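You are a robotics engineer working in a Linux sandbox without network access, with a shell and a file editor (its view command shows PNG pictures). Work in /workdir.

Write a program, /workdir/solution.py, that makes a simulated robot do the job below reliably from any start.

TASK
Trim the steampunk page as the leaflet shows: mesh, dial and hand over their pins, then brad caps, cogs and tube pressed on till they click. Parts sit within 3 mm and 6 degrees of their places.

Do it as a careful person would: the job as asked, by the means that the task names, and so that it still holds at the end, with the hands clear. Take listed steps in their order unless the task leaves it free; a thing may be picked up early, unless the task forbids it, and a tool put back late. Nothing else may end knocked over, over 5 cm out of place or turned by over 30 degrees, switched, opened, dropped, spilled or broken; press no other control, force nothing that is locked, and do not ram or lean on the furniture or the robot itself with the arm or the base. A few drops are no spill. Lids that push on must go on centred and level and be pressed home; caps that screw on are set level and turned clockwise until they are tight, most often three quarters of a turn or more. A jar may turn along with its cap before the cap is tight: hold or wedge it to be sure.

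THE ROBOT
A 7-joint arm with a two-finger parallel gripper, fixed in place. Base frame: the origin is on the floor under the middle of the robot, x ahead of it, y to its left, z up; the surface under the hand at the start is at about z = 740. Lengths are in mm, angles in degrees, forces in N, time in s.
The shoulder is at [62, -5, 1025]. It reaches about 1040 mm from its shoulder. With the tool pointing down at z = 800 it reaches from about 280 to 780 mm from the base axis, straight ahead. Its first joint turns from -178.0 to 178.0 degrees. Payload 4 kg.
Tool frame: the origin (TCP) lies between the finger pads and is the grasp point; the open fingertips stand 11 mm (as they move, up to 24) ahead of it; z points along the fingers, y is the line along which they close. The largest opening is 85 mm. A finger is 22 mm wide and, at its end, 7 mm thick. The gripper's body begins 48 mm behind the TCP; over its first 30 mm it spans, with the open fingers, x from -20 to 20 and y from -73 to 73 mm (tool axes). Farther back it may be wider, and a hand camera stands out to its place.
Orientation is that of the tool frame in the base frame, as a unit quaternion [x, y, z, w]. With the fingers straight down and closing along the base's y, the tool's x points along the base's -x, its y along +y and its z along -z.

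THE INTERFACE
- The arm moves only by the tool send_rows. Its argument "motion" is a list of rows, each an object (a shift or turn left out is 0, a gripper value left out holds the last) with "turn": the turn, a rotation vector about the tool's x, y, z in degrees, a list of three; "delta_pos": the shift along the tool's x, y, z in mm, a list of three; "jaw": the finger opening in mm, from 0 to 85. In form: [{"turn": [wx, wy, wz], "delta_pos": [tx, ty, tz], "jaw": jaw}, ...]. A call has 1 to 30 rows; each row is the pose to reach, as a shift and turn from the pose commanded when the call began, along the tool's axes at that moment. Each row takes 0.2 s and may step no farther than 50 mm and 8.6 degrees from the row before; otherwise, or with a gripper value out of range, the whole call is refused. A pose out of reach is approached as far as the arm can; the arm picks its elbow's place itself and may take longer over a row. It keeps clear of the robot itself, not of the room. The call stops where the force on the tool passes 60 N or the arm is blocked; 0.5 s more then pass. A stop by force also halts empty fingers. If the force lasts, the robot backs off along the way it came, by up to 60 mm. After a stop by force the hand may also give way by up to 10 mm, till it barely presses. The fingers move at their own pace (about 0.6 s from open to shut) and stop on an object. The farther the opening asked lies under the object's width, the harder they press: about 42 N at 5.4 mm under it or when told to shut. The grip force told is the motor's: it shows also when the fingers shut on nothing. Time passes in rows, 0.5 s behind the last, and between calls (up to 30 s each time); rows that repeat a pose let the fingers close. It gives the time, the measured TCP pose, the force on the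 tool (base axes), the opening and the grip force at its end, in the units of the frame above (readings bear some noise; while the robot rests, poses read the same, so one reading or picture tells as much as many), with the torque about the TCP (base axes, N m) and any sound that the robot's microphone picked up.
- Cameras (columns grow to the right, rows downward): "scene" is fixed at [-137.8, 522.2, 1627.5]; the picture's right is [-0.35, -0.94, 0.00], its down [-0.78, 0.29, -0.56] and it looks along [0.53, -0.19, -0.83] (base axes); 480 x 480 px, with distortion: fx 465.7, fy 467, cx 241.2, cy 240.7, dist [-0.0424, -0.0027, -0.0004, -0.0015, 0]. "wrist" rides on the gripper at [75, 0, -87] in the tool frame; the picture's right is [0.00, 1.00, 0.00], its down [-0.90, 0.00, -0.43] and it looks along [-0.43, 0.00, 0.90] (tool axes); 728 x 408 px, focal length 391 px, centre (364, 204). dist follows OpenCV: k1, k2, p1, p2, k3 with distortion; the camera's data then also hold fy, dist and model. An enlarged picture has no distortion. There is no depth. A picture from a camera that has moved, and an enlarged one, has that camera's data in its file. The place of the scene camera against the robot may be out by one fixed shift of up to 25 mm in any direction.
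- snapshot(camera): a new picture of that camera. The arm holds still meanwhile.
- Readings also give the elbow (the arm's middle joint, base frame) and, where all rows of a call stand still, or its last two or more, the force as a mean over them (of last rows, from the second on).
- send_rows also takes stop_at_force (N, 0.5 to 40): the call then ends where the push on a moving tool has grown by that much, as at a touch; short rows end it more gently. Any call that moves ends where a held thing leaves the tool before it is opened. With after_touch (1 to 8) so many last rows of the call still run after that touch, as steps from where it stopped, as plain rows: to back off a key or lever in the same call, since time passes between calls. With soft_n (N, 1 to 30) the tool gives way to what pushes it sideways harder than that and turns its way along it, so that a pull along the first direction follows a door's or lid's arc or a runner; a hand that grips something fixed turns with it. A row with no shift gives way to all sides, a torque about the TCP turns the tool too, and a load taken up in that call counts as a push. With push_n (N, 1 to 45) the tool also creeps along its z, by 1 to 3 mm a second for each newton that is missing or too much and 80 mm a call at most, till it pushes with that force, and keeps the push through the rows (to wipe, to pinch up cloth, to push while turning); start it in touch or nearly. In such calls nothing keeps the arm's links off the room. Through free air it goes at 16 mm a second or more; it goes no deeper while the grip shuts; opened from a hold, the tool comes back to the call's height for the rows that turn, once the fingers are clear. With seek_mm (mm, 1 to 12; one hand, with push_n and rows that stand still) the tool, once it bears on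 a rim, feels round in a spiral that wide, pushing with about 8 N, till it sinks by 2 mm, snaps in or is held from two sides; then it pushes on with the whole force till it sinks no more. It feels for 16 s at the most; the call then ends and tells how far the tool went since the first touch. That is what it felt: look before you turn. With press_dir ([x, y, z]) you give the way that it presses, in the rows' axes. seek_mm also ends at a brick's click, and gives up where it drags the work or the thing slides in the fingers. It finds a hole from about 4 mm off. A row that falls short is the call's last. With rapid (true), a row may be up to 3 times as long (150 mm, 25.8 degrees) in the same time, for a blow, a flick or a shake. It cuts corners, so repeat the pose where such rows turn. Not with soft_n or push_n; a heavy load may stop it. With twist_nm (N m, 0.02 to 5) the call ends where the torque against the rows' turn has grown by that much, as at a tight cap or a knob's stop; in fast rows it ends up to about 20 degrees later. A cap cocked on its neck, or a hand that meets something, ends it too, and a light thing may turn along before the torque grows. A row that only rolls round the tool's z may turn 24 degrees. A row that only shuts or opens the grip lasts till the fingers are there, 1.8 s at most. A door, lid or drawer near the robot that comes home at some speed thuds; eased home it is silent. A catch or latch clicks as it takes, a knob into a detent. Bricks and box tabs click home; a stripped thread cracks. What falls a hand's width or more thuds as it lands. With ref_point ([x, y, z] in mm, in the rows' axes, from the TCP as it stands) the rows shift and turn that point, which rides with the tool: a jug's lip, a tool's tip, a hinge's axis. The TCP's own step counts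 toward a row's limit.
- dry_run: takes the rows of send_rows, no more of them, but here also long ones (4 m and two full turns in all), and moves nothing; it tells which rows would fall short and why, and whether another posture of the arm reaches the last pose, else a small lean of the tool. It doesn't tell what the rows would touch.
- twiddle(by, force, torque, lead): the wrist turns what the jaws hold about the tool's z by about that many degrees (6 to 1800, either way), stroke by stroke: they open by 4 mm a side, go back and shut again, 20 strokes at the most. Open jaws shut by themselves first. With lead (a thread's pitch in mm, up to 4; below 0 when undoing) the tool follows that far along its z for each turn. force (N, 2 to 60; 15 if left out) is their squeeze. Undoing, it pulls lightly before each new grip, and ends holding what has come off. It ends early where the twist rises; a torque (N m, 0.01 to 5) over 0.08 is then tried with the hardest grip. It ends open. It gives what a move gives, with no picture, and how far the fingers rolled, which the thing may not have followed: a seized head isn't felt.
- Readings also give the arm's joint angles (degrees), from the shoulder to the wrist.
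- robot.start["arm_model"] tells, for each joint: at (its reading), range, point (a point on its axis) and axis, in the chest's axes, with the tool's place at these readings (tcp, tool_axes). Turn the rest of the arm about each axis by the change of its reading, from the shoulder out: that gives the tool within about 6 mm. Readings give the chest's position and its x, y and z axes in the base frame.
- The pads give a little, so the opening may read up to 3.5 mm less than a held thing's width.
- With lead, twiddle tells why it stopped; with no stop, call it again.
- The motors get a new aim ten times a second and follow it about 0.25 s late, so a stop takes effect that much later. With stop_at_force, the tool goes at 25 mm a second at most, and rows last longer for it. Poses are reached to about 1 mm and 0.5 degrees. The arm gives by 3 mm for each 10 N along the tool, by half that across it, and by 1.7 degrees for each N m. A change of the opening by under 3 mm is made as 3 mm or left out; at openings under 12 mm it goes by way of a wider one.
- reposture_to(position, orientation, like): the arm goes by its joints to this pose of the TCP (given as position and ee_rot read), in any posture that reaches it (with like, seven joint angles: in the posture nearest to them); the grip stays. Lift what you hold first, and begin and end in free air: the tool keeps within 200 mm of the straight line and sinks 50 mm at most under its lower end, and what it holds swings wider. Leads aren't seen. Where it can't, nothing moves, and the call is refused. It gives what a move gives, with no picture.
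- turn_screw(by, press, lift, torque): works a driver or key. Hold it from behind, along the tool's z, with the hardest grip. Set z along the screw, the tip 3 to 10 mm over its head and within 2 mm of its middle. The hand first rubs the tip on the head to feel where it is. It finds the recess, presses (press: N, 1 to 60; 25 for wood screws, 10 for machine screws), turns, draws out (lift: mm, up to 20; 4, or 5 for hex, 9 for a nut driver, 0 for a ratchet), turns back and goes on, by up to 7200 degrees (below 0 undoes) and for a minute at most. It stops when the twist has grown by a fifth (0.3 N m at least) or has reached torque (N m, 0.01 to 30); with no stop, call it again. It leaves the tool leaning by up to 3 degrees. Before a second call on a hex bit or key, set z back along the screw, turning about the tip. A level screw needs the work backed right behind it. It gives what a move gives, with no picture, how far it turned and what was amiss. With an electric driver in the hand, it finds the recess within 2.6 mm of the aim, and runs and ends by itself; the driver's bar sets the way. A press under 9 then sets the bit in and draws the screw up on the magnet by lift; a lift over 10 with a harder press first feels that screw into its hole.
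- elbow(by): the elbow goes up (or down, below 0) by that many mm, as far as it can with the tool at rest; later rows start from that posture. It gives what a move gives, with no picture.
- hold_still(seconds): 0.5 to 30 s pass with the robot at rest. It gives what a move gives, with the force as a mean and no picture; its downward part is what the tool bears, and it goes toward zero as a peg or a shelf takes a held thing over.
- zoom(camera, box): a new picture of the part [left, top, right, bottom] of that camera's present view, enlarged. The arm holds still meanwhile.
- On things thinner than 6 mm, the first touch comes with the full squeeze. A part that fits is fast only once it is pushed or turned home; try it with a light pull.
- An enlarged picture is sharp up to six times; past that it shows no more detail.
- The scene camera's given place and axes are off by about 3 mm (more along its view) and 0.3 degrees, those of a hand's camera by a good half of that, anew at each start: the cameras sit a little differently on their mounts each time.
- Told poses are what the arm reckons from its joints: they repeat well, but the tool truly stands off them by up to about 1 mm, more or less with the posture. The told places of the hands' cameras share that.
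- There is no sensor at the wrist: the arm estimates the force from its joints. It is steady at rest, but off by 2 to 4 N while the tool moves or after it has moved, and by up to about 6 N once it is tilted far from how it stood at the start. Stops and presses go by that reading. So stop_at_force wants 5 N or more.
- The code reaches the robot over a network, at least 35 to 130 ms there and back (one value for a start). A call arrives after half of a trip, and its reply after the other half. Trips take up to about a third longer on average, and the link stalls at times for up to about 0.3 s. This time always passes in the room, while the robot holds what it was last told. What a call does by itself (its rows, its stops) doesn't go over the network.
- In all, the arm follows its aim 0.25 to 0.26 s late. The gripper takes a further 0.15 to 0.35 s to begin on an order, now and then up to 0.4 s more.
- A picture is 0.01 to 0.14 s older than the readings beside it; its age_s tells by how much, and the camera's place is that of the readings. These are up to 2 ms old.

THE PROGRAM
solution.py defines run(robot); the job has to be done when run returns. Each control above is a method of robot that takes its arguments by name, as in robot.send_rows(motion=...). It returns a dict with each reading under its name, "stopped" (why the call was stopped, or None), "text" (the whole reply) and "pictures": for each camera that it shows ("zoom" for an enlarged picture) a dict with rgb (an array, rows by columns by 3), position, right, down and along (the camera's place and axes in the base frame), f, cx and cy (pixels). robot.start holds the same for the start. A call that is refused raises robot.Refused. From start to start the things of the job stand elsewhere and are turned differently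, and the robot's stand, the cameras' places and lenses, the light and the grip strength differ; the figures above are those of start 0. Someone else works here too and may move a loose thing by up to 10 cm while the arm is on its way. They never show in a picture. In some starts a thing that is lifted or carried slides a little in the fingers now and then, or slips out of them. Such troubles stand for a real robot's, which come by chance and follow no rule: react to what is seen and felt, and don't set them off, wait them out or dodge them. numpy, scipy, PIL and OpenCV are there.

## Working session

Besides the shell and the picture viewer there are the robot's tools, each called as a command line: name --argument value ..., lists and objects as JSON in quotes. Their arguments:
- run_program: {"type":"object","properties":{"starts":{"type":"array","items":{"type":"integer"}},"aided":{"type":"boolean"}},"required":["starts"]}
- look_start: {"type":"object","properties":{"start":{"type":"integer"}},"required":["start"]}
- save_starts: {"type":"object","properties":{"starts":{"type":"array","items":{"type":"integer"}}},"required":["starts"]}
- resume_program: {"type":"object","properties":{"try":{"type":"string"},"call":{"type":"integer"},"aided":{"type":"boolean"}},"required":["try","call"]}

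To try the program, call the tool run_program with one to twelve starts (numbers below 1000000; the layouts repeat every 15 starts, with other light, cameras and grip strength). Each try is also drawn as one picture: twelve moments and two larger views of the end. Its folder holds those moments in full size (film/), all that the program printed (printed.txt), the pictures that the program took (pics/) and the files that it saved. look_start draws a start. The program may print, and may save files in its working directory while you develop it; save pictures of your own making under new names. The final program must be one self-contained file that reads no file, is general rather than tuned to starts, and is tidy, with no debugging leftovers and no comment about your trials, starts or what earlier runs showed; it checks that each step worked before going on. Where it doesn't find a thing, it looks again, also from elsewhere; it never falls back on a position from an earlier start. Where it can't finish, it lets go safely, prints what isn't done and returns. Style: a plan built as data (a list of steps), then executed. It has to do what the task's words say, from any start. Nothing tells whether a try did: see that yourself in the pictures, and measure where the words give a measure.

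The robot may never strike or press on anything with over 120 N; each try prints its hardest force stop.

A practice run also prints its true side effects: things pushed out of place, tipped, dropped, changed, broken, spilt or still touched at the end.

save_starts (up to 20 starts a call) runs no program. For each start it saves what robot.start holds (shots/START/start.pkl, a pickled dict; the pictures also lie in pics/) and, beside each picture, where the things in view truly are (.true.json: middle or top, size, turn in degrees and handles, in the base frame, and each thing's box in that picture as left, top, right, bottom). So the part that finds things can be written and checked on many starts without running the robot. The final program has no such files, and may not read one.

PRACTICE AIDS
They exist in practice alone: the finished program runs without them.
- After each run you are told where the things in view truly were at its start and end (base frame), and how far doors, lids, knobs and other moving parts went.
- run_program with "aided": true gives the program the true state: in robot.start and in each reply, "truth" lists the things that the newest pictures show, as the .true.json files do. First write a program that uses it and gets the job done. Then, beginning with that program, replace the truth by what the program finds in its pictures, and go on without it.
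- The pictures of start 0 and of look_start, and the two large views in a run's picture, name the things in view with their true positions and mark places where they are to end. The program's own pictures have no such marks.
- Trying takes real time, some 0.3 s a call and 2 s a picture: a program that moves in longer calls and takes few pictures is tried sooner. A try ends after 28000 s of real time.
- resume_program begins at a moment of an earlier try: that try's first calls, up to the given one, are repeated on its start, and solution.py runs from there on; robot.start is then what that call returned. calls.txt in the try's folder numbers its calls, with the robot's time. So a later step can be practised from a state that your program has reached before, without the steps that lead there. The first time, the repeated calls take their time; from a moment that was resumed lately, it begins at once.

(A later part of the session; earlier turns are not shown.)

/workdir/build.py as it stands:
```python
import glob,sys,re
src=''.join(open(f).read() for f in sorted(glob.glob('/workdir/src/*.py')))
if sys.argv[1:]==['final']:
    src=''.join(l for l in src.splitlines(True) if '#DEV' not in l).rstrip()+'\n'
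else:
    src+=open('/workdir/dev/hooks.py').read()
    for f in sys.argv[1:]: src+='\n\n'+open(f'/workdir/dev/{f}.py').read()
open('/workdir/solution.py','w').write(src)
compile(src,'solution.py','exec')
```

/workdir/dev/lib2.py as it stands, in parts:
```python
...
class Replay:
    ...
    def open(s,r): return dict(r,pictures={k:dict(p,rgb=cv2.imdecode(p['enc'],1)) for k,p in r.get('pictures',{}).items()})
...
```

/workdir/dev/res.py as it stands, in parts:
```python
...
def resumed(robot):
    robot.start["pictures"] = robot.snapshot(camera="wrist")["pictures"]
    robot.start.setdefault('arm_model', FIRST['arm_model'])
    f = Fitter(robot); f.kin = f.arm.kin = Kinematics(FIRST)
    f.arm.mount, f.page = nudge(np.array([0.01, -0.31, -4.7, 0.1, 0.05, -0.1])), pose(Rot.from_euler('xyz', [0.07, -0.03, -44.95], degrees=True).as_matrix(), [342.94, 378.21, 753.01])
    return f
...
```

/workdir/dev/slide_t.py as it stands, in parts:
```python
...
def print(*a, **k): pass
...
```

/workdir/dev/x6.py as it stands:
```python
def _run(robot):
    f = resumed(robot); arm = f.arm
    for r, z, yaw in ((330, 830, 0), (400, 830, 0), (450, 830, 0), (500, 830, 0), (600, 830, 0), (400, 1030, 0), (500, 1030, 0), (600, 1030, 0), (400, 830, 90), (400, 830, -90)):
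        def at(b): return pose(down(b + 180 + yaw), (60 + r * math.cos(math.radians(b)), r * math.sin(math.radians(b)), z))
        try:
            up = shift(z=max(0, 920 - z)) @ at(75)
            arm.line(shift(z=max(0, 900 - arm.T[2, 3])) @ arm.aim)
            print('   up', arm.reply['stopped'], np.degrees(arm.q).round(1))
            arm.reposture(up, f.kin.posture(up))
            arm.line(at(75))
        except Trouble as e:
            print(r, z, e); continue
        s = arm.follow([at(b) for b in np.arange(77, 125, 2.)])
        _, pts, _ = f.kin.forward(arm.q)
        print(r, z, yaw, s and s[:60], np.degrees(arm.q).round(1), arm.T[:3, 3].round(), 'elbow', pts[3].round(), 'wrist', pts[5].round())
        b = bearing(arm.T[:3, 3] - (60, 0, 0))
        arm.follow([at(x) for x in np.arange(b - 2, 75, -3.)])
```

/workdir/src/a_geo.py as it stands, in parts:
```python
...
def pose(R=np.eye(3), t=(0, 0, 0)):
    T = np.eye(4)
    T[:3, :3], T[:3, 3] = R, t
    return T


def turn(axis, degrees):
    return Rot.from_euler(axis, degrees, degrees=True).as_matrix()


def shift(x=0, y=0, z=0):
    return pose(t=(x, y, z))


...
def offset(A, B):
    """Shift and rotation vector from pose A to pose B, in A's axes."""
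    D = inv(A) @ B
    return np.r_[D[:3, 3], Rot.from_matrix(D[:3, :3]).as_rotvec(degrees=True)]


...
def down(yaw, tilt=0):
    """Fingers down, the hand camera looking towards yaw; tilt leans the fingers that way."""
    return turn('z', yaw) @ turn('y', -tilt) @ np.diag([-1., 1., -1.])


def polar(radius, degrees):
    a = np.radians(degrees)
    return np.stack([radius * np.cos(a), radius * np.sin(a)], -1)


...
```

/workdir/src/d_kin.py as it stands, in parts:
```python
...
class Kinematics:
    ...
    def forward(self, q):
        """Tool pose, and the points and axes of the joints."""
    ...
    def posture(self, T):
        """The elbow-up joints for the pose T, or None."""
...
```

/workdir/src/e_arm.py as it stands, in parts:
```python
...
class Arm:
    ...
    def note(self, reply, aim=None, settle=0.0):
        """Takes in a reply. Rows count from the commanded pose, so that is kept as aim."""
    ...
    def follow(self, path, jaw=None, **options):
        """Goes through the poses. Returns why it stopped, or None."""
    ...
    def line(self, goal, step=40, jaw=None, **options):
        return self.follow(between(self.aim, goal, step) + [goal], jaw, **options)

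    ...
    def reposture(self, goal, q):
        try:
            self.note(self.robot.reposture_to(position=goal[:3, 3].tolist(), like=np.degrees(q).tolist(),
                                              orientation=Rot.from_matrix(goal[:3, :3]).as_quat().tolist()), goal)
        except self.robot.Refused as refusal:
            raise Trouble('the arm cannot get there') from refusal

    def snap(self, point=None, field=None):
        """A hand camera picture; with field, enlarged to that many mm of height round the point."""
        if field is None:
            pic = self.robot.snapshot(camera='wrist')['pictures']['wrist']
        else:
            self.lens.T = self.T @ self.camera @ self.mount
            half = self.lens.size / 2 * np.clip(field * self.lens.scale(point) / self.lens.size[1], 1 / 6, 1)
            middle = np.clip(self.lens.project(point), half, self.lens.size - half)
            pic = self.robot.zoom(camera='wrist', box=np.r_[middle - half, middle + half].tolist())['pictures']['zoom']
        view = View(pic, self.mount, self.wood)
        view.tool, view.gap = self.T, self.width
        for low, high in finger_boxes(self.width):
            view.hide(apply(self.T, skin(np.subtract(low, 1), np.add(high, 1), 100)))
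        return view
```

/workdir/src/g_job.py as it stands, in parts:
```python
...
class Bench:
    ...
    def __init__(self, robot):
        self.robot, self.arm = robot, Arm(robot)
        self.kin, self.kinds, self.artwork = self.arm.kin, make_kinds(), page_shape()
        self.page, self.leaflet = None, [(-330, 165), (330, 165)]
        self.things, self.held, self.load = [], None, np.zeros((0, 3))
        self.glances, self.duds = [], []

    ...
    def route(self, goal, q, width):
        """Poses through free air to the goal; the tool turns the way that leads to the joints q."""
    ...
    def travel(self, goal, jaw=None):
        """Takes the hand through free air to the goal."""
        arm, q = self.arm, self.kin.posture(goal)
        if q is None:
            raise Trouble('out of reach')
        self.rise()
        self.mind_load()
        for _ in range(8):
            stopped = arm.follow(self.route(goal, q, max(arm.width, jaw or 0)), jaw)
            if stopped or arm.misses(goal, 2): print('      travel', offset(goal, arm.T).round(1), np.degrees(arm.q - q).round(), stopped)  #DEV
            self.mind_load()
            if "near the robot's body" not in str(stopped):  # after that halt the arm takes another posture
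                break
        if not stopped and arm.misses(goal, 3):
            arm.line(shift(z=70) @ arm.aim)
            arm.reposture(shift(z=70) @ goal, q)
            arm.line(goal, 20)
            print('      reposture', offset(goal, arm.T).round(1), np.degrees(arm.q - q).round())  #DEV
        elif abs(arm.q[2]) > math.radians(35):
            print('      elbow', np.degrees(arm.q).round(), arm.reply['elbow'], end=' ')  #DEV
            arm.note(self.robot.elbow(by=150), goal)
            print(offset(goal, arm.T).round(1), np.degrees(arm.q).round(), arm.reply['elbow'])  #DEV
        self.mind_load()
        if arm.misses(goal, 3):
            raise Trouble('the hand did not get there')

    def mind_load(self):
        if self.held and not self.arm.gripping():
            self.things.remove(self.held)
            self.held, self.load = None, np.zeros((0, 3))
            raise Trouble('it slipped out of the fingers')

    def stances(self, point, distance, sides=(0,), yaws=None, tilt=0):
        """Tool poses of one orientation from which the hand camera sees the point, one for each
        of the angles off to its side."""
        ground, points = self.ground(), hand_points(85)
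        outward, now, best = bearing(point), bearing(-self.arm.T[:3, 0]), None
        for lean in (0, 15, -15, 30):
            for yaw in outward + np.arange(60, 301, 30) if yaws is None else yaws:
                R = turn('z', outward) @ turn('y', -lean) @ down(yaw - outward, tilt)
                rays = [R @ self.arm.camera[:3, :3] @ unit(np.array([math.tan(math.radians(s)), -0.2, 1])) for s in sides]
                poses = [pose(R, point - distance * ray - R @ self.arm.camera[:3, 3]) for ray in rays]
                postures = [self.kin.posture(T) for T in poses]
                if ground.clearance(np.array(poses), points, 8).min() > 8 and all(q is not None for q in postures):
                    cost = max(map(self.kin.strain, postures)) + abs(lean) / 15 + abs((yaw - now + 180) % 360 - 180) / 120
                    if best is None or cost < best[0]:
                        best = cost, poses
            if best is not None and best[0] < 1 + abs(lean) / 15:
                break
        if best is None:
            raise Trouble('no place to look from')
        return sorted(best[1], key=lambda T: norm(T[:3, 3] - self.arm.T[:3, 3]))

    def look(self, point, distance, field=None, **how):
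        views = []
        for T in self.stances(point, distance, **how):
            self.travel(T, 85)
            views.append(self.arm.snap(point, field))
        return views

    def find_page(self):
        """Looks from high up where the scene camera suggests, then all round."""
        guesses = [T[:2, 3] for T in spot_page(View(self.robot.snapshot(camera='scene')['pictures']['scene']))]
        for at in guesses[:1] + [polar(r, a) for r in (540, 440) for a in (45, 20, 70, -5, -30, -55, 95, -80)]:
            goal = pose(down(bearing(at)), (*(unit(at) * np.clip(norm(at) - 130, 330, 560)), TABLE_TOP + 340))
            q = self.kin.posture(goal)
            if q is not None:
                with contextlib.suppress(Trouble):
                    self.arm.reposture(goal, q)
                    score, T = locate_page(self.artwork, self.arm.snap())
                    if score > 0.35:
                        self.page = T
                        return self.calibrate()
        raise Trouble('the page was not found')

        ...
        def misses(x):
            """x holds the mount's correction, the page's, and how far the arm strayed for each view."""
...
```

resume_program --try "038_start102" --call 240

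```text
start 102: the program ran to its end; ended at 401 s after 0 calls; force stops 0; side effects: none; picture: runs/043_start102/film.png
truly, at the start (base frame, mm): stiffened mesh patch middle [272.0, 541.0, 758.0], turned -45.0 degrees; pocket watch dial middle [644.0, 283.0, 753.0], turned 113.0 degrees; red watch hand middle [435.0, 508.0, 749.0], turned 24.0 degrees; silver brad cap middle [384.0, 237.0, 755.0], turned -25.0 degrees; silver brad cap middle [344.0, 201.0, 755.0], turned 133.0 degrees; silver brad cap middle [446.0, 100.0, 755.0], turned -31.0 degrees; large page cog middle [111.0, 378.0, 752.0], turned -46.0 degrees; middle page cog middle [146.0, 563.0, 756.0], turned 122.0 degrees; small page cog middle [91.0, 459.0, 756.0], turned 34.0 degrees; teal glitter tube middle [179.0, 676.0, 752.0], turned -27.0 degrees
truly, at the end (base frame, mm): stiffened mesh patch middle [333.0, 439.0, 754.0], turned -45.0 degrees; pocket watch dial middle [421.0, 399.0, 757.0], turned -44.0 degrees; red watch hand middle [424.0, 392.0, 765.0], turned -10.0 degrees; silver brad cap middle [415.0, 394.0, 775.0], turned -67.0 degrees; silver brad cap middle [358.0, 464.0, 761.0], turned 78.0 degrees; silver brad cap middle [307.0, 413.0, 761.0], turned -85.0 degrees; large page cog middle [111.0, 378.0, 752.0], turned -46.0 degrees; middle page cog middle [146.0, 563.0, 756.0], turned 122.0 degrees; small page cog middle [91.0, 459.0, 756.0], turned 34.0 degrees; teal glitter tube middle [178.0, 676.0, 752.0], turned -27.0 degrees; mesh-printed board page middle [343.0, 378.0, 763.0], turned -45.0 degrees; page project board middle [343.0, 378.0, 748.0], turned -45.0 degrees
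Traceback (most recent call last):
  File "solution.py", line 1843, in run
    _run(robot)
    ~~~~^^^^^^^
  File "solution.py", line 1763, in run
    fitter = Fitter(robot)
  File "solution.py", line 1441, in __init__
    super().__init__(robot)
    ~~~~~~~~~~~~~~~~^^^^^^^
  File "solution.py", line 1177, in __init__
    self.robot, self.arm = robot, Arm(robot)
                                  ~~~^^^^^^^
  File "solution.py", line 728, in __init__
    self.lens = View(robot.start['pictures']['wrist'])
                     ~~~~~~~~~~~~~~~~~~~~~~~^^^^^^^^^
KeyError: 'wrist'
```

```bash
cd /workdir && cat $(ls -d runs/* | tail -1)/log.txt
```

```text
 ! stopped in row 1: the arm was blocked (arm near the robot's [0.2, -0.2, -0.7]
Traceback (most recent call last):
 File "solution.py", line 1843, in run
 _run(robot)
 ~~~~^^^^^^^
 File "solution.py", line 1763, in run
 fitter = Fitter(robot)
 File "solution.py", line 1441, in __init__
 super().__init__(robot)
 ~~~~~~~~~~~~~~~~^^^^^^^
 File "solution.py", line 1177, in __init__
 self.robot, self.arm = robot, Arm(robot)
 ~~~^^^^^^^
 File "solution.py", line 728, in __init__
 self.lens = View(robot.start['pictures']['wrist'])
 ~~~~~~~~~~~~~~~~~~~~~~~^^^^^^^^^
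KeyError: 'wrist'
```

```bash
cd /workdir && sed -i 's/^def _run(robot)/def run(robot)/' dev/x6.py && python build.py res x6 main
```

```text
(no output)
```

resume_program --try "038_start102" --call 240

```text
start 102: the program ran to its end; ended at 554 s after 51 calls; force stops 0; side effects: none; picture: runs/044_start102/film.png
truly, at the start (base frame, mm): stiffened mesh patch middle [272.0, 541.0, 758.0], turned -45.0 degrees; pocket watch dial middle [644.0, 283.0, 753.0], turned 113.0 degrees; red watch hand middle [435.0, 508.0, 749.0], turned 24.0 degrees; silver brad cap middle [384.0, 237.0, 755.0], turned -25.0 degrees; silver brad cap middle [344.0, 201.0, 755.0], turned 133.0 degrees; silver brad cap middle [446.0, 100.0, 755.0], turned -31.0 degrees; large page cog middle [111.0, 378.0, 752.0], turned -46.0 degrees; middle page cog middle [146.0, 563.0, 756.0], turned 122.0 degrees; small page cog middle [91.0, 459.0, 756.0], turned 34.0 degrees; teal glitter tube middle [179.0, 676.0, 752.0], turned -27.0 degrees
truly, at the end (base frame, mm): stiffened mesh patch middle [333.0, 439.0, 754.0], turned -45.0 degrees; pocket watch dial middle [421.0, 399.0, 757.0], turned -44.0 degrees; red watch hand middle [424.0, 392.0, 765.0], turned -10.0 degrees; silver brad cap middle [415.0, 394.0, 775.0], turned -67.0 degrees; silver brad cap middle [358.0, 464.0, 761.0], turned 78.0 degrees; silver brad cap middle [307.0, 413.0, 761.0], turned -85.0 degrees; large page cog middle [111.0, 378.0, 752.0], turned -46.0 degrees; middle page cog middle [146.0, 563.0, 756.0], turned 122.0 degrees; small page cog middle [91.0, 459.0, 756.0], turned 34.0 degrees; teal glitter tube middle [178.0, 676.0, 752.0], turned -27.0 degrees; mesh-printed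 board page middle [343.0, 378.0, 763.0], turned -45.0 degrees; page project board middle [343.0, 378.0, 748.0], turned -45.0 degrees
```

```bash
cd /workdir && cat $(ls -d runs/* | tail -1)/log.txt
```

```text
 ! stopped in row 1: the arm was blocked (arm near the robot's [0.2, -0.2, -0.7]
 up None [ 79.9 15.7 -12.8 120.5 17.6 39.6 -129.8]
330 830 0 None [ 88.6 32.7 -47.1 124.4 39. 39. -40.1] [-120. 276. 830.] elbow [ 73. 223. 1381.] wrist [-121. 276. 1139.]
 up None [ 39.8 21. -46. 119.1 20.3 47.6 -21.9]
400 830 0 None [ 98. 35.3 -35.5 112. 30. 42. -28.4] [-158. 336. 830.] elbow [ 33. 239. 1370.] wrist [-157. 336. 1139.]
 up None [ 55.1 25.3 -28.4 107.4 15.3 50.9 -14.9]
450 830 0 None [104.5 38.1 -28.1 102.5 24.5 45.4 -22.2] [-185. 377. 829.] elbow [ 1. 251. 1358.] wrist [-186. 376. 1139.]
 up None [ 62.2 29.8 -20.1 97.7 12.2 54.7 -10.7]
500 830 0 None [110.2 41.5 -20.9 92.1 18.5 49.8 -15.5] [-212. 420. 830.] elbow [ -30. 262. 1341.] wrist [-214. 419. 1140.]
 up None [ 67.8 34.6 -12.7 87.7 8.2 58.8 -6.6]
600 830 0 None [109.5 54.2 -28.9 67.8 25.9 64.2 -16.5] [-266. 502. 829.] elbow [ -48. 322. 1273.] wrist [-267. 503. 1139.]
 up None [ 66.2 48.3 -21.5 62.7 16.7 71.8 -9.9]
400 1030 0 None [ 78.1 27. -67.4 92.2 25.5 78.1 -26. ] [-158. 335. 1030.] elbow [ 107. 180. 1402.] wrist [-159. 335. 1340.]
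 up None [ 35.7 22.8 -57. 92.3 19.5 75.7 -19.5]
 ! stopped in row 16: the arm was blocked (arm near the robot's [0.9, 0.0, 0.6]
500 1030 0 stopped in row 16: the arm was blocked (arm near the robot's [ 95.6 27.7 -11.6 73.6 5.7 79.3 -4.3] [ -49. 488. 1030.] elbow [ 46. 194. 1398.] wrist [ -50. 488. 1340.]
 up None [73.8 27.2 -4.2 73.9 1.9 78.9 -1.4]
600 1030 0 None [112.3 46. -30.9 44.9 21.9 93.5 -10.7] [-267. 503. 1030.] elbow [ -48. 280. 1319.] wrist [-269. 503. 1340.]
 up None [ 67.6 44.7 -22.9 45.6 15.7 92.1 -7.6]
 ! stopped in row 19: the arm was blocked (arm near the robot's [2.0, 0.4, 0.3]
400 830 90 stopped in row 19: the arm was blocked (arm near the robot's [ 97.2 31.3 -17.3 112.3 14.9 38.5 75.8] [-74. 377. 830.] elbow [ 38. 216. 1385.] wrist [ -76. 377. 1140.]
 up None [ 68.7 23. -11.4 107.8 5.7 49.6 84.7]
400 830 -90 None [ 98.4 35.3 -35.4 111.8 30.2 42.4 -119.2] [-158. 336. 830.] elbow [ 31. 238. 1370.] wrist [-159. 335. 1140.]
```

```bash
cd /workdir && cp -r src src_bak_044 && python - <<'E'
p='/workdir/src/e_arm.py'
s=open(p).read()
old='''    def snap(self, point=None, field=None):'''
new='''    def cramped(self):
        """Whether the upper arm stands so steep and so far round that it nears the robot's own body."""
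        return abs(self.q[0]) > math.radians(86) and self.q[1] < math.radians(36)

    def make_room(self):
        """Swings the elbow towards the front; the tool keeps its place."""
        self.reposture(self.aim, self.q - np.sign(self.q[0]) * np.radians([20, 0, 25, 0, 0, 0, 0]))

    def snap(self, point=None, field=None):'''
assert s.count(old)==1
open(p,'w').write(s.replace(old,new))
p='/workdir/src/g_job.py'
s=open(p).read()
old='''        for _ in range(8):
            stopped = arm.follow(self.route(goal, q, max(arm.width, jaw or 0)), jaw)
            self.mind_load()
            if "near the robot's body" not in str(stopped):  # after that halt the arm takes another posture
                break
'''
new='''        for _ in range(6):
            stopped = arm.follow(self.route(goal, q, max(arm.width, jaw or 0)), jaw)
            self.mind_load()
            if "near the robot's body" not in str(stopped):
                break
            arm.make_room()
'''
assert s.count(old)==1
s=s.replace(old,new)
old='''            arm.note(self.robot.elbow(by=150), goal)
'''
new=old+'''        if arm.cramped():
            arm.make_room()
'''
assert s.count(old)==1
s=s.replace(old,new)
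open(p,'w').write(s)
E
cat > dev/x6.py <<'E'
def run(robot):
    f = resumed(robot); arm = f.arm
    mr = arm.make_room
    def make_room():
        q0, T0 = arm.q.copy(), arm.T
        mr()
        dev = max(norm(f.kin.forward(q0 + s * (arm.q - q0))[0][:3, 3] - f.kin.forward(q0)[0][:3, 3]) for s in (.25, .5, .75))
        dz = f.kin.forward((q0 + arm.q) / 2)[0][2, 3] - f.kin.forward(q0)[0][2, 3]
        print('   room', np.degrees(q0).round(), '->', np.degrees(arm.q).round(), 'dev %.1f dz %.1f' % (dev, dz), offset(T0, arm.T).round(1))
    arm.make_room = make_room
    rng = np.random.default_rng(1)
    goals = [arm.T @ pose(turn('z', 45))]
    while len(goals) < 45:
        b, r = rng.uniform(62, 97), rng.uniform(310, 470)
        T = pose(turn('z', b) @ turn('y', -rng.choice([0, 0, 15, -15, 30])) @ down(rng.uniform(0, 360)), (*polar(r, b), rng.choice([828, 828, 860, 1030])))
        if len(goals) % 5 == 0: T = pose(down(rng.uniform(0, 360)), (343, 378, 828))
        if f.kin.posture(T) is not None: goals.append(T)
    for T in goals:
        try:
            f.travel(T, 85)
            s = arm.line(shift(z=-12) @ T), arm.line(T)
            print('ok', T[:3, 3].round(), np.degrees(arm.q).round(), s if any(s) else '')
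        except Trouble as e:
            print('FAIL', e, T[:3, 3].round(), np.degrees(arm.q).round())
E
python build.py res x6 main
```

```text
Traceback (most recent call last):
  File "<stdin>", line 30, in <module>
AssertionError
```

resume_program --try "038_start102" --call 240

```text
start 102: the program ran to its end; ended at 763 s after 170 calls; force stops 0; side effects: none; picture: runs/045_start102/film.png
truly, at the start (base frame, mm): stiffened mesh patch middle [272.0, 541.0, 758.0], turned -45.0 degrees; pocket watch dial middle [644.0, 283.0, 753.0], turned 113.0 degrees; red watch hand middle [435.0, 508.0, 749.0], turned 24.0 degrees; silver brad cap middle [384.0, 237.0, 755.0], turned -25.0 degrees; silver brad cap middle [344.0, 201.0, 755.0], turned 133.0 degrees; silver brad cap middle [446.0, 100.0, 755.0], turned -31.0 degrees; large page cog middle [111.0, 378.0, 752.0], turned -46.0 degrees; middle page cog middle [146.0, 563.0, 756.0], turned 122.0 degrees; small page cog middle [91.0, 459.0, 756.0], turned 34.0 degrees; teal glitter tube middle [179.0, 676.0, 752.0], turned -27.0 degrees
truly, at the end (base frame, mm): stiffened mesh patch middle [333.0, 439.0, 754.0], turned -45.0 degrees; pocket watch dial middle [421.0, 399.0, 757.0], turned -44.0 degrees; red watch hand middle [424.0, 392.0, 765.0], turned -10.0 degrees; silver brad cap middle [415.0, 394.0, 775.0], turned -67.0 degrees; silver brad cap middle [358.0, 464.0, 761.0], turned 78.0 degrees; silver brad cap middle [307.0, 413.0, 761.0], turned -85.0 degrees; large page cog middle [111.0, 378.0, 752.0], turned -46.0 degrees; small page cog middle [91.0, 459.0, 756.0], turned 34.0 degrees; teal glitter tube middle [178.0, 676.0, 752.0], turned -27.0 degrees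; mesh-printed board page middle [343.0, 378.0, 763.0], turned -45.0 degrees; page project board middle [343.0, 378.0, 748.0], turned -45.0 degrees
```

```bash
cd /workdir && cat $(ls -d runs/* | tail -1)/log.txt
```

```text
 ! stopped in row 1: the arm was blocked (arm near the robot's [0.2, -0.2, -0.7]
 ! stopped in row 1: the arm was blocked (arm near the robot's [0.3, -0.1, -0.8]
 travel [ -0. 0.1 -0. -0. 0. -45. ] [ 3. 0. 3. -0. -4. -0. 49.] stopped in row 1: the arm was blocked (arm near the robot's body); the commanded pose is now the measured one
 ! stopped in row 1: the arm was blocked (arm near the robot's [0.5, -0.3, 0.6]
 travel [ 0. 0. 0. -0. 0. -45.] [ 3. 0. 3. -0. -4. -0. 49.] stopped in row 1: the arm was blocked (arm near the robot's body); the commanded pose is now the measured one
 ! stopped in row 1: the arm was blocked (arm near the robot's [0.8, 1.2, 0.6]
 travel [ 0. 0. 0. -0.1 0.1 -45. ] [ 3. 0. 3. -0. -4. -0. 49.] stopped in row 1: the arm was blocked (arm near the robot's body); the commanded pose is now the measured one
 ! stopped in row 1: the arm was blocked (arm near the robot's [0.8, 1.1, 0.6]
 travel [ -0. -0. -0.1 -0. 0. -45. ] [ 3. 0. 3. -0. -4. -0. 49.] stopped in row 1: the arm was blocked (arm near the robot's body); the commanded pose is now the measured one
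 ! stopped in row 1: the arm was blocked (arm near the robot's [0.7, -0.1, 0.5]
 travel [ 0. 0. 0. -0. 0. -45.] [ 3. 0. 3. -0. -4. -0. 49.] stopped in row 1: the arm was blocked (arm near the robot's body); the commanded pose is now the measured one
 ! stopped in row 1: the arm was blocked (arm near the robot's [0.7, -0.2, 0.4]
 travel [ -0. -0. -0.1 -0. 0. -45. ] [ 3. 0. 3. -0. -4. -0. 49.] stopped in row 1: the arm was blocked (arm near the robot's body); the commanded pose is now the measured one
 ! stopped in row 1: the arm was blocked (arm near the robot's [0.6, -0.6, -0.2]
 travel [ -0. -0. -0.1 -0. 0. -45. ] [ 3. 0. 3. -0. -4. -0. 49.] stopped in row 1: the arm was blocked (arm near the robot's body); the commanded pose is now the measured one
 ! stopped in row 1: the arm was blocked (arm near the robot's [0.6, -0.6, -0.2]
 travel [ -0. -0. -0.1 -0. 0. -45. ] [ 3. 0. 3. -0. -4. -0. 49.] stopped in row 1: the arm was blocked (arm near the robot's body); the commanded pose is now the measured one
FAIL the hand did not get there [ 96. 361. 828.] [ 97. 24. 9. 126. 9. 23. -122.]
 elbow [ 50. 55. -65. 101. 56. 64. 106.] [284.2, 256.1, 1271.9] [ 0. 0. -0.2 0. 0. 0.1] [ 77. 36. -15. 102. 13. 44. 143.] [119.9, 240.9, 1365.1]
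ok [ 81. 455. 828.] [ 77. 36. -15. 102. 13. 44. 142.] 
ok [ 111. 361. 1030.] [ 86. 9. 5. 100. -1. 71. -41.] 
ok [ 48. 311. 1030.] [ 99. -17. -2. 132. 15. 38. -16.] 
ok [124. 418. 828.] [ 78. 32. -4. 108. 4. 40. -28.] 
ok [343. 378. 828.] [ 44. 38. -15. 98. 13. 46. 25.] 
 elbow [ 32. 21. -65. 97. 20. 75. 137.] [187.0, 69.1, 1420.0] [ 0.5 0.5 0.3 -0.1 -0.2 -0.1] [ 49. 14. -39. 98. 9. 72. 148.] [127.0, 66.8, 1435.0]
ok [ 121. 368. 1030.] [ 49. 14. -39. 98. 9. 72. 148.] 
 travel [ 12.7 -36.4 -53.8 12.5 -25.7 -67.4] [ -35. -18. 18. 4. -104. 88. 209.] None
 reposture [-0. 0.5 -0.1 -0.1 0. -0.4] [ 1. -5. 5. 0. 1. 7. -2.]
ok [ 18. 396. 828.] [ 54. 56. -76. 141. -71. -65. -58.] 
ok [-41. 390. 828.] [ 97. 31. -10. 112. 8. 38. 29.] 
 ! stopped in row 20: the arm was blocked (arm near the robot's [0.7, -0.7, 0.4]
 travel [ -22.4 17.1 97. 8.7 -1.4 -103.5] [ -3. -0. -11. 18. 7. -25. 94.] stopped in row 20: the arm was blocked (arm near the robot's body); the commanded pose is now the measured one
 ! stopped in row 5: the arm was blocked (arm near the robot's [0.9, -0.2, -0.2]
 travel [-18.6 14. 80.9 6.9 -1.5 -86.4] [ -2. -0. -10. 15. 6. -21. 78.] stopped in row 5: the arm was blocked (arm near the robot's body); the commanded pose is now the measured one
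ok [ 6. 408. 1030.] [ 97. 26. 1. 78. -2. 91. -172.] 
 elbow [ 29. 44. -39. 98. 33. 51. 46.] [313.9, 133.0, 1333.0] [ 0.3 0.6 -0.6 0.1 0.2 -0.2] [ 43. 38. -15. 98. 12. 45. 63.] [250.9, 173.1, 1356.9]
ok [343. 378. 828.] [ 43. 38. -15. 98. 12. 45. 63.] 
ok [ 44. 349. 1030.] [ 77. 8. -18. 101. 3. 71. -9.] 
ok [ 76. 424. 828.] [ 67. 36. -30. 107. 26. 43. 83.] 
ok [ 31. 435. 828.] [ 97. 28. -1. 136. -26. -14. 124.] 
 ! stopped in row 2: the arm was blocked (arm near the robot's [0.2, 0.5, 0.2]
ok [ 117. 301. 1030.] [ 71. 2. -9. 108. 0. 70. 120.] 
ok [343. 378. 828.] [ 68. 38. 23. 99. -19. 47. 16.] 
 travel [ 70.1 -6.3 -5.5 -6.8 7.4 -15.3] [-13. -2. -7. -5. 78. 18. -56.] None
REFUSED reposture_to it found no way there; nothing moved
FAIL the arm cannot get there [ 22. 443. 828.] [ 74. 18. -22. 125. 47. 22. -137.]
ok [ 43. 437. 1030.] [ 72. 2. -25. 116. 12. 33. -147.] 
 elbow [ 58. 54. -50. 86. 35. 73. -4.] [245.0, 285.0, 1273.1] [ 0.2 -0.2 0.1 0.1 0.2 -0. ] [ 79. 44. -11. 88. 6. 64. 20.] [122.9, 283.0, 1328.8]
ok [ 87. 445. 828.] [ 78. 44. -11. 88. 6. 64. 20.] 
ok [ 191. 372. 1030.] [ 45. 4. -29. 108. 6. 54. 103.] 
ok [343. 378. 828.] [ 75. 40. 35. 100. -29. 49. -132.] 
ok [ -6. 320. 1030.] [ 86. 16. -18. 94. 2. 86. -134.] 
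ok [ 93. 349. 860.] [ 77. 22. -10. 120. 6. 38. -132.] 
 elbow [ 60. 35. -35. 116. 20. 51. -59.] [186.0, 204.0, 1370.8] [ 0.1 -0.1 0.2 -0.2 0.1 -0.1] [ 73. 31. -16. 117. 7. 48. -46.] [128.8, 204.8, 1385.9]
ok [ 76. 302. 828.] [ 73. 31. -16. 117. 7. 48. -46.] 
 elbow [ 46. 46. -43. 98. 28. 64. 47.] [273.2, 211.9, 1320.1] [-0.3 -0. 0.1 0. -0.2 0.3] [68. 38. -6. 99. 2. 58. 72.] [161.9, 238.0, 1357.0]
ok [169. 375. 828.] [ 67. 38. -7. 100. 2. 58. 72.] 
ok [343. 378. 828.] [55. 37. 4. 99. -3. 44. 62.] 
ok [117. 331. 828.] [ 97. 25. 22. 125. -17. 33. -78.] 
ok [ 9. 422. 828.] [ 98. 41. 4. 93. -5. 62. -48.] 
ok [ 96. 405. 828.] [ 82. 26. -6. 126. 22. 15. 0.] 
 ! stopped in row 2: the arm was blocked (arm near the robot's [0.4, -0.1, 0.1]
ok [-10. 426. 828.] [ 97. 28. -5. 122. 17. 16. -44.] ("stopped in row 2: the arm was blocked (arm near the robot's body); the commanded pose is now the measured one", None)
ok [343. 378. 828.] [ 69. 38. 24. 100. -20. 47. -102.] 
 elbow [ 53. 16. -37. 95. 10. 73. 80.] [133.0, 83.9, 1431.0] [0.5 0. 0.5 0. 0.1 0.1] [ 53. 16. -37. 95. 10. 73. 80.] [133.0, 83.9, 1431.0]
ok [ 118. 385. 1030.] [ 52. 16. -37. 95. 10. 73. 80.] 
 elbow [ 71. 48. -45. 87. 28. 73. 118.] [167.1, 291.0, 1309.9] [-0.3 -0.2 0.1 -0. 0.1 0.4] [ 88. 40. -14. 88. 7. 68. 136.] [75.9, 271.0, 1346.8]
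ok [ 2. 431. 860.] [ 88. 40. -15. 88. 7. 68. 136.] 
ok [ 26. 389. 828.] [ 96. 24. -2. 130. 17. 12. -31.] 
 ! stopped in row 2: the arm was blocked (arm near the robot's [1.7, -1.1, -0.5]
 travel [ -48.4 89.9 45.3 34. 15.3 -131.2] [ 17. -13. -2. 37. 18. -53. 100.] stopped in row 2: the arm was blocked (arm near the robot's body); the commanded pose is now the measured one
 ! stopped in row 3: the arm was blocked (arm near the robot's [1.3, 0.3, -0.2]
 travel [ -47.1 86.4 42.7 33. 14.1 -126.6] [ 17. -13. -1. 36. 16. -51. 97.] stopped in row 3: the arm was blocked (arm near the robot's body); the commanded pose is now the measured one
ok [131. 413. 860.] [ 94. 38. 24. 93. -16. 67. -118.] 
 elbow [ 24. 48. -48. 97. 42. 56. 136.] [342.7, 119.1, 1313.1] [ 0.4 -0.1 -0.3 0.1 0.4 0.1] [ 48. 37. -8. 98. 7. 45. 166.] [235.0, 184.9, 1360.0]
ok [343. 378. 828.] [ 46. 38. -11. 98. 9. 45. 163.] 
 travel [-15. 8.5 7.9 -0.1 -2.1 -4.8] [-17. 1. -13. -0. -3. -0. 10.] None
REFUSED reposture_to it found no way there; nothing moved
FAIL the arm cannot get there [ -9. 372. 1030.] [ 96. -10. -7. 114. 7. 48. 35.]
ok [ 26. 393. 828.] [ 91. 25. -8. 129. 26. 13. -74.] 
 elbow [ 58. 14. -57. 100. 12. 72. 70.] [119.1, 77.9, 1433.9] [ 0.8 0.1 0.4 -0. 0.1 -0.1] [ 73. 10. -37. 101. 6. 71. 76.] [88.1, 66.8, 1438.9]
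ok [ -29. 341. 1030.] [ 73. 10. -38. 101. 7. 71. 76.] 
ok [110. 398. 828.] [ 84. 39. 4. 98. -5. 59. -45.] 
ok [343. 378. 828.] [ 75. 40. 34. 100. -29. 50. -105.] 
 elbow [ 65. 49. -51. 100. 34. 66. 105.] [201.9, 281.0, 1304.2] [-0.1 -0.5 -0.7 -0. 0.2 -0. ] [ 81. 39. -21. 100. 12. 58. 126.] [105.0, 259.9, 1352.0]
ok [ 12. 381. 828.] [ 81. 39. -22. 101. 12. 57. 126.] 
ok [ 165. 318. 1030.] [ 79. -5. 4. 116. 5. 54. -100.] 
ok [ -12. 407. 1030.] [ 85. 17. -20. 91. 6. 74. 33.] 
ok [114. 416. 828.] [ 84. 32. 2. 109. -1. 39. -26.] 
```

```bash
cd /workdir && grep -n -A32 "def travel" src/g_job.py; grep -n "cramped\|make_room" src/*.py
```

```text
45:    def travel(self, goal, jaw=None):
46-        """Takes the hand through free air to the goal."""
47-        arm, q = self.arm, self.kin.posture(goal)
48-        if q is None:
49-            raise Trouble('out of reach')
50-        self.rise()
51-        self.mind_load()
52-        for _ in range(8):
53-            stopped = arm.follow(self.route(goal, q, max(arm.width, jaw or 0)), jaw)
54-            if stopped or arm.misses(goal, 2): print('      travel', offset(goal, arm.T).round(1), np.degrees(arm.q - q).round(), stopped)  #DEV
55-            self.mind_load()
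56-            if "near the robot's body" not in str(stopped):  # after that halt the arm takes another posture
57-                break
58-        if not stopped and arm.misses(goal, 3):
59-            arm.line(shift(z=70) @ arm.aim)
60-            arm.reposture(shift(z=70) @ goal, q)
61-            arm.line(goal, 20)
62-            print('      reposture', offset(goal, arm.T).round(1), np.degrees(arm.q - q).round())  #DEV
63-        elif abs(arm.q[2]) > math.radians(35):
64-            print('      elbow', np.degrees(arm.q).round(), arm.reply['elbow'], end=' ')  #DEV
65-            arm.note(self.robot.elbow(by=150), goal)
66-            print(offset(goal, arm.T).round(1), np.degrees(arm.q).round(), arm.reply['elbow'])  #DEV
67-        self.mind_load()
68-        if arm.misses(goal, 3):
69-            raise Trouble('the hand did not get there')
70-
71-    def mind_load(self):
72-        if self.held and not self.arm.gripping():
73-            self.things.remove(self.held)
74-            self.held, self.load = None, np.zeros((0, 3))
75-            raise Trouble('it slipped out of the fingers')
76-
77-    def stances(self, point, distance, sides=(0,), yaws=None, tilt=0):
src/e_arm.py:102:    def cramped(self):
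src/e_arm.py:106:    def make_room(self):
```

```bash
cd /workdir && python - <<'E'
def sub(p,old,new):
    s=open(p).read(); assert s.count(old)==1,(p,old); open(p,'w').write(s.replace(old,new))
p='/workdir/src/g_job.py'
sub(p,'''        for _ in range(8):
            stopped''','''        for _ in range(6):
            stopped''')
sub(p,'''not in str(stopped):  # after that halt the arm takes another posture
                break
''','''not in str(stopped):
                break
            arm.make_room()
''')
sub(p,'''        self.mind_load()
        if arm.misses(goal, 3):
            raise''','''        if arm.cramped():
            arm.make_room()
        self.mind_load()
        if arm.misses(goal, 3):
            raise''')
sub(p,'''self.glances, self.duds = [], []''','''self.glances, self.duds, self.unreached = [], [], []''')
sub(p,'''abs((yaw - now + 180) % 360 - 180) / 120
''','''abs((yaw - now + 180) % 360 - 180) / 120
                    cost += 3 * sum(norm(offset(T, U)) < 25 for T in poses for U in self.unreached)
''')
sub(p,'''            self.travel(T, 85)
            views.append''','''            self.unreached.append(T)
            self.travel(T, 85)
            self.unreached.pop()
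            views.append''')
sub('/workdir/src/e_arm.py','''        self.reposture(self.aim, self.q - np''','''        with contextlib.suppress(Trouble):
            self.reposture(self.aim, self.q - np''')
E
python build.py res x6 main
```

```text
(no output)
```

resume_program --try "038_start102" --call 240

```text
start 102: the program ran to its end; ended at 789 s after 182 calls; force stops 0; side effects: none; picture: runs/046_start102/film.png
truly, at the start (base frame, mm): stiffened mesh patch middle [272.0, 541.0, 758.0], turned -45.0 degrees; pocket watch dial middle [644.0, 283.0, 753.0], turned 113.0 degrees; red watch hand middle [435.0, 508.0, 749.0], turned 24.0 degrees; silver brad cap middle [384.0, 237.0, 755.0], turned -25.0 degrees; silver brad cap middle [344.0, 201.0, 755.0], turned 133.0 degrees; silver brad cap middle [446.0, 100.0, 755.0], turned -31.0 degrees; large page cog middle [111.0, 378.0, 752.0], turned -46.0 degrees; middle page cog middle [146.0, 563.0, 756.0], turned 122.0 degrees; small page cog middle [91.0, 459.0, 756.0], turned 34.0 degrees; teal glitter tube middle [179.0, 676.0, 752.0], turned -27.0 degrees
truly, at the end (base frame, mm): stiffened mesh patch middle [333.0, 439.0, 754.0], turned -45.0 degrees; pocket watch dial middle [421.0, 399.0, 757.0], turned -44.0 degrees; red watch hand middle [424.0, 392.0, 765.0], turned -10.0 degrees; silver brad cap middle [415.0, 394.0, 775.0], turned -67.0 degrees; silver brad cap middle [358.0, 464.0, 761.0], turned 78.0 degrees; silver brad cap middle [307.0, 413.0, 761.0], turned -85.0 degrees; large page cog middle [111.0, 378.0, 752.0], turned -46.0 degrees; small page cog middle [91.0, 459.0, 756.0], turned 34.0 degrees; teal glitter tube middle [178.0, 676.0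, 752.0], turned -27.0 degrees; mesh-printed board page middle [343.0, 378.0, 763.0], turned -45.0 degrees; page project board middle [343.0, 378.0, 748.0], turned -45.0 degrees
```

```bash
cd /workdir && grep -v "^ elbow" $(ls -d runs/* | tail -1)/log.txt | cut -c1-170
```

```text
 ! stopped in row 1: the arm was blocked (arm near the robot's [0.2, -0.2, -0.7]
 ! stopped in row 1: the arm was blocked (arm near the robot's [0.1, -0.1, -0.7]
 travel [ -0. 0.1 -0.1 -0. 0. -45. ] [ 3. 0. 3. -0. -4. -0. 49.] stopped in row 1: the arm was blocked (arm near the robot's body); the commanded pose is now the measured
 room [ 97. 24. 9. 126. 9. 23. -122.] -> [ 87. 25. -5. 126. 24. 25. -137.] dev 2.5 dz -1.3 [0.2 0.4 0.1 0.1 0.1 0. ]
REFUSED reposture_to it found no way there; nothing moved
 room [ 97. 24. 8. 126. 10. 23. -168.] -> [ 97. 24. 8. 126. 10. 23. -168.] dev 0.0 dz 0.0 [0. 0. 0. 0. 0. 0.]
ok [ 96. 361. 828.] [ 97. 24. 9. 126. 10. 23. -168.] 
ok [ 81. 455. 828.] [ 85. 35. -3. 102. 3. 43. 152.] 
 room [ 88. 9. 8. 100. -1. 71. -40.] -> [ 72. 10. -12. 99. 2. 71. -44.] dev 1.2 dz -1.0 [ 0. 0. 0. 0. 0. -0.]
ok [ 111. 361. 1030.] [ 72. 10. -12. 99. 2. 71. -44.] 
ok [ 48. 311. 1030.] [ -30. 21. -144. 131. 40. 46. -41.] 
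ok [124. 418. 828.] [ 76. 32. -7. 108. 6. 39. -30.] 
ok [343. 378. 828.] [ 42. 38. -17. 98. 15. 46. 24.] 
ok [ 121. 368. 1030.] [ 44. 16. -47. 97. 12. 73. 145.] 
 travel [ 12.4 -37.1 -53.3 13.5 -27.7 -66.4] [ -37. -14. 17. 4. -103. 88. 211.] None
 reposture [-0.1 0.5 -0.1 -0.3 -0.1 -0.1] [ 1. -5. 5. 0. 1. 7. -2.]
ok [ 18. 396. 828.] [ 53. 55. -76. 141. -71. -65. -58.] 
 room [ 98. 31. -9. 112. 7. 38. 29.] -> [ 89. 33. -22. 112. 19. 39. 18.] dev 2.3 dz -1.2 [-0.7 -0.7 -0.2 -0. 0. 0. ]
ok [-41. 390. 828.] [ 89. 33. -22. 112. 19. 39. 18.] 
 ! stopped in row 8: the arm was blocked (arm near the robot's [0.9, -0.3, 0.6]
 travel [ -37.6 30.2 163.9 17.8 8.5 -175.3] [ -2. 3. -16. 29. 13. -43. 158.] stopped in row 8: the arm was blocked (arm near the robot's body); the commanded pose is now 
 room [ 96. 29. -12. 106. 10. 49. -13.] -> [ 86. 32. -27. 106. 20. 51. -23.] dev 1.5 dz -1.1 [ 0.2 0.1 -0.4 -0.1 -0.3 -0. ]
 ! stopped in row 12: the arm was blocked (arm near the robot's [1.7, 0.2, 0.3]
 travel [ -24.2 18.9 104.1 10. 3.2 -109.5] [ -2. 2. -14. 18. 12. -25. 95.] stopped in row 12: the arm was blocked (arm near the robot's body); the commanded pose is now t
 room [ 96. 28. -10. 95. 8. 67. -76.] -> [ 85. 30. -28. 95. 17. 69. -84.] dev 2.6 dz -1.8 [-0.2 0.1 0.3 -0.1 0.2 -0.1]
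 room [ 95. 26. -1. 77. -1. 91. -173.] -> [ 92. 26. -7. 77. 1. 91. -175.] dev 0.6 dz -0.4 [-0.1 0.1 -0. 0. 0. -0.1]
ok [ 6. 408. 1030.] [ 92. 26. -7. 77. 1. 91. -175.] 
ok [343. 378. 828.] [ 43. 38. -15. 98. 13. 46. 63.] 
ok [ 44. 349. 1030.] [ 76. 8. -18. 102. 3. 71. -9.] 
ok [ 76. 424. 828.] [ 68. 36. -29. 108. 26. 43. 83.] 
ok [ 31. 435. 828.] [ 81. 30. -22. 135. 128. 21. -29.] 
 travel [ 33.8 131.3 160.7 -29. -24.4 6.6] [ 10. 25. -30. 30. 104. -29. -138.] None
 ! stopped in row 1: the arm was blocked (arm near the robot's [1.1, -0.1, 0.6]
REFUSED reposture_to it found no way there; nothing moved
FAIL the arm cannot get there [ 117. 301. 1030.] [ 88. 26. -30. 138. 104. 41. -18.]
ok [343. 378. 828.] [ 39. 39. -22. 98. 19. 46. -17.] 
 room [ 97. 28. -2. 134. -31. -14. -82.] -> [ 88. 29. -14. 134. -44. -18. -67.] dev 1.1 dz -0.0 [ 0.3 -0.5 -0.2 0.2 -0.6 0.2]
ok [ 22. 443. 828.] [ 88. 29. -14. 134. -44. -18. -67.] 
 room [ 100. 1. 3. 117. 12. 33. -146.] -> [ 100. 1. 3. 117. 12. 33. -146.] dev 0.6 dz 0.1 [ 0. 0. 0. -0. -0.1 0. ]
ok [ 43. 437. 1030.] [ 99. 1. 3. 117. 10. 33. -144.] 
ok [ 87. 445. 828.] [ 67. 48. -33. 87. 22. 67. 6.] 
ok [ 191. 372. 1030.] [ 18. 8. -60. 107. 13. 54. 97.] 
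ok [343. 378. 828.] [ 67. 38. 21. 99. -17. 46. -142.] 
ok [ -6. 320. 1030.] [ 86. 16. -18. 94. 2. 86. -134.] 
ok [ 93. 349. 860.] [ 76. 22. -10. 120. 6. 39. -131.] 
ok [ 76. 302. 828.] [ 60. 35. -35. 116. 20. 50. -59.] 
ok [169. 375. 828.] [ 68. 38. -6. 100. 2. 58. 72.] 
ok [343. 378. 828.] [56. 37. 4. 99. -3. 44. 61.] 
 room [ 97. 25. 22. 125. -18. 32. -78.] -> [ 86. 24. 8. 125. -7. 31. -90.] dev 1.7 dz -0.5 [-0.2 0.1 -0.8 0.1 -0. -0.1]
ok [117. 331. 828.] [ 86. 24. 8. 125. -7. 31. -90.] 
ok [ 9. 422. 828.] [ 90. 42. -9. 92. 4. 62. -56.] 
ok [ 96. 405. 828.] [ 76. 26. -14. 126. 36. 16. -14.] 
 room [ 97. 28. -6. 122. 19. 17. -46.] -> [ 93. 28. -10. 122. 26. 18. -53.] dev 0.6 dz -0.3 [ 0. -0.2 0. 0. -0. -0.1]
ok [-10. 426. 828.] [ 93. 28. -11. 122. 26. 17. -53.] 
ok [343. 378. 828.] [ 65. 37. 18. 99. -15. 46. -107.] 
ok [ 118. 385. 1030.] [ 56. 15. -32. 95. 8. 72. 82.] 
ok [ 2. 431. 860.] [ 84. 41. -21. 88. 12. 68. 132.] 
 ! stopped in row 27: the arm was blocked (arm near the robot's [-0.2, 0.9, 0.3]
 travel [ 2.6 -0.9 -1.2 -0.3 -1.7 -8.1] [-5. 0. -7. -2. 9. 4. -0.] stopped in row 27: the arm was blocked (arm near the robot's body); the commanded pose is now the measu
 room [ 94. 25. -4. 127. 16. 16. -22.] -> [ 90. 25. -9. 127. 24. 17. -30.] dev 0.6 dz -0.2 [ 0.2 -0. 0.1 0. -0.2 -0.1]
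 room [ 93. 24. -5. 130. 22. 12. -36.] -> [ 86. 25. -14. 129. 38. 14. -51.] dev 1.7 dz -0.9 [-0.6 0.7 -0.1 -0. -0.1 -0.1]
ok [ 26. 389. 828.] [ 86. 25. -14. 129. 38. 14. -51.] 
ok [131. 413. 860.] [ 86. 37. 11. 93. -9. 66. -125.] 
ok [343. 378. 828.] [ 44. 38. -14. 98. 12. 45. 162.] 
 travel [-14.6 9. 8.2 0. -2.1 -4.6] [-19. 1. -15. -0. -4. -0. 11.] None
REFUSED reposture_to it found no way there; nothing moved
FAIL the arm cannot get there [ -9. 372. 1030.] [ 93. -10. -9. 114. 7. 48. 36.]
 room [ 92. 25. -6. 129. 25. 12. -72.] -> [ 86. 26. -14. 128. 37. 15. -84.] dev 1.0 dz -0.4 [-0.2 -0.3 -0.3 -0.3 -0.4 0. ]
ok [ 26. 393. 828.] [ 86. 25. -14. 128. 37. 15. -84.] 
ok [ -29. 341. 1030.] [ 70. 11. -42. 101. 8. 71. 75.] 
ok [110. 398. 828.] [ 83. 38. 2. 98. -4. 59. -47.] 
ok [343. 378. 828.] [ 74. 40. 32. 100. -27. 48. -106.] 
ok [ 12. 381. 828.] [ 86. 38. -14. 101. 7. 57. 131.] 
ok [ 165. 318. 1030.] [ 79. -5. 4. 117. 4. 54. -100.] 
ok [ -12. 407. 1030.] [ 85. 17. -20. 91. 6. 74. 33.] 
ok [114. 416. 828.] [ 83. 32. 2. 109. -2. 39. -25.] 
```

```bash
cd /workdir && python build.py final && awk 'length>130' solution.py | wc -l && cp solution.py final_v2.py && md5sum solution.py
```

```text
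0
43cc7480d684715afa41fcbce8bfa53a  solution.py
```

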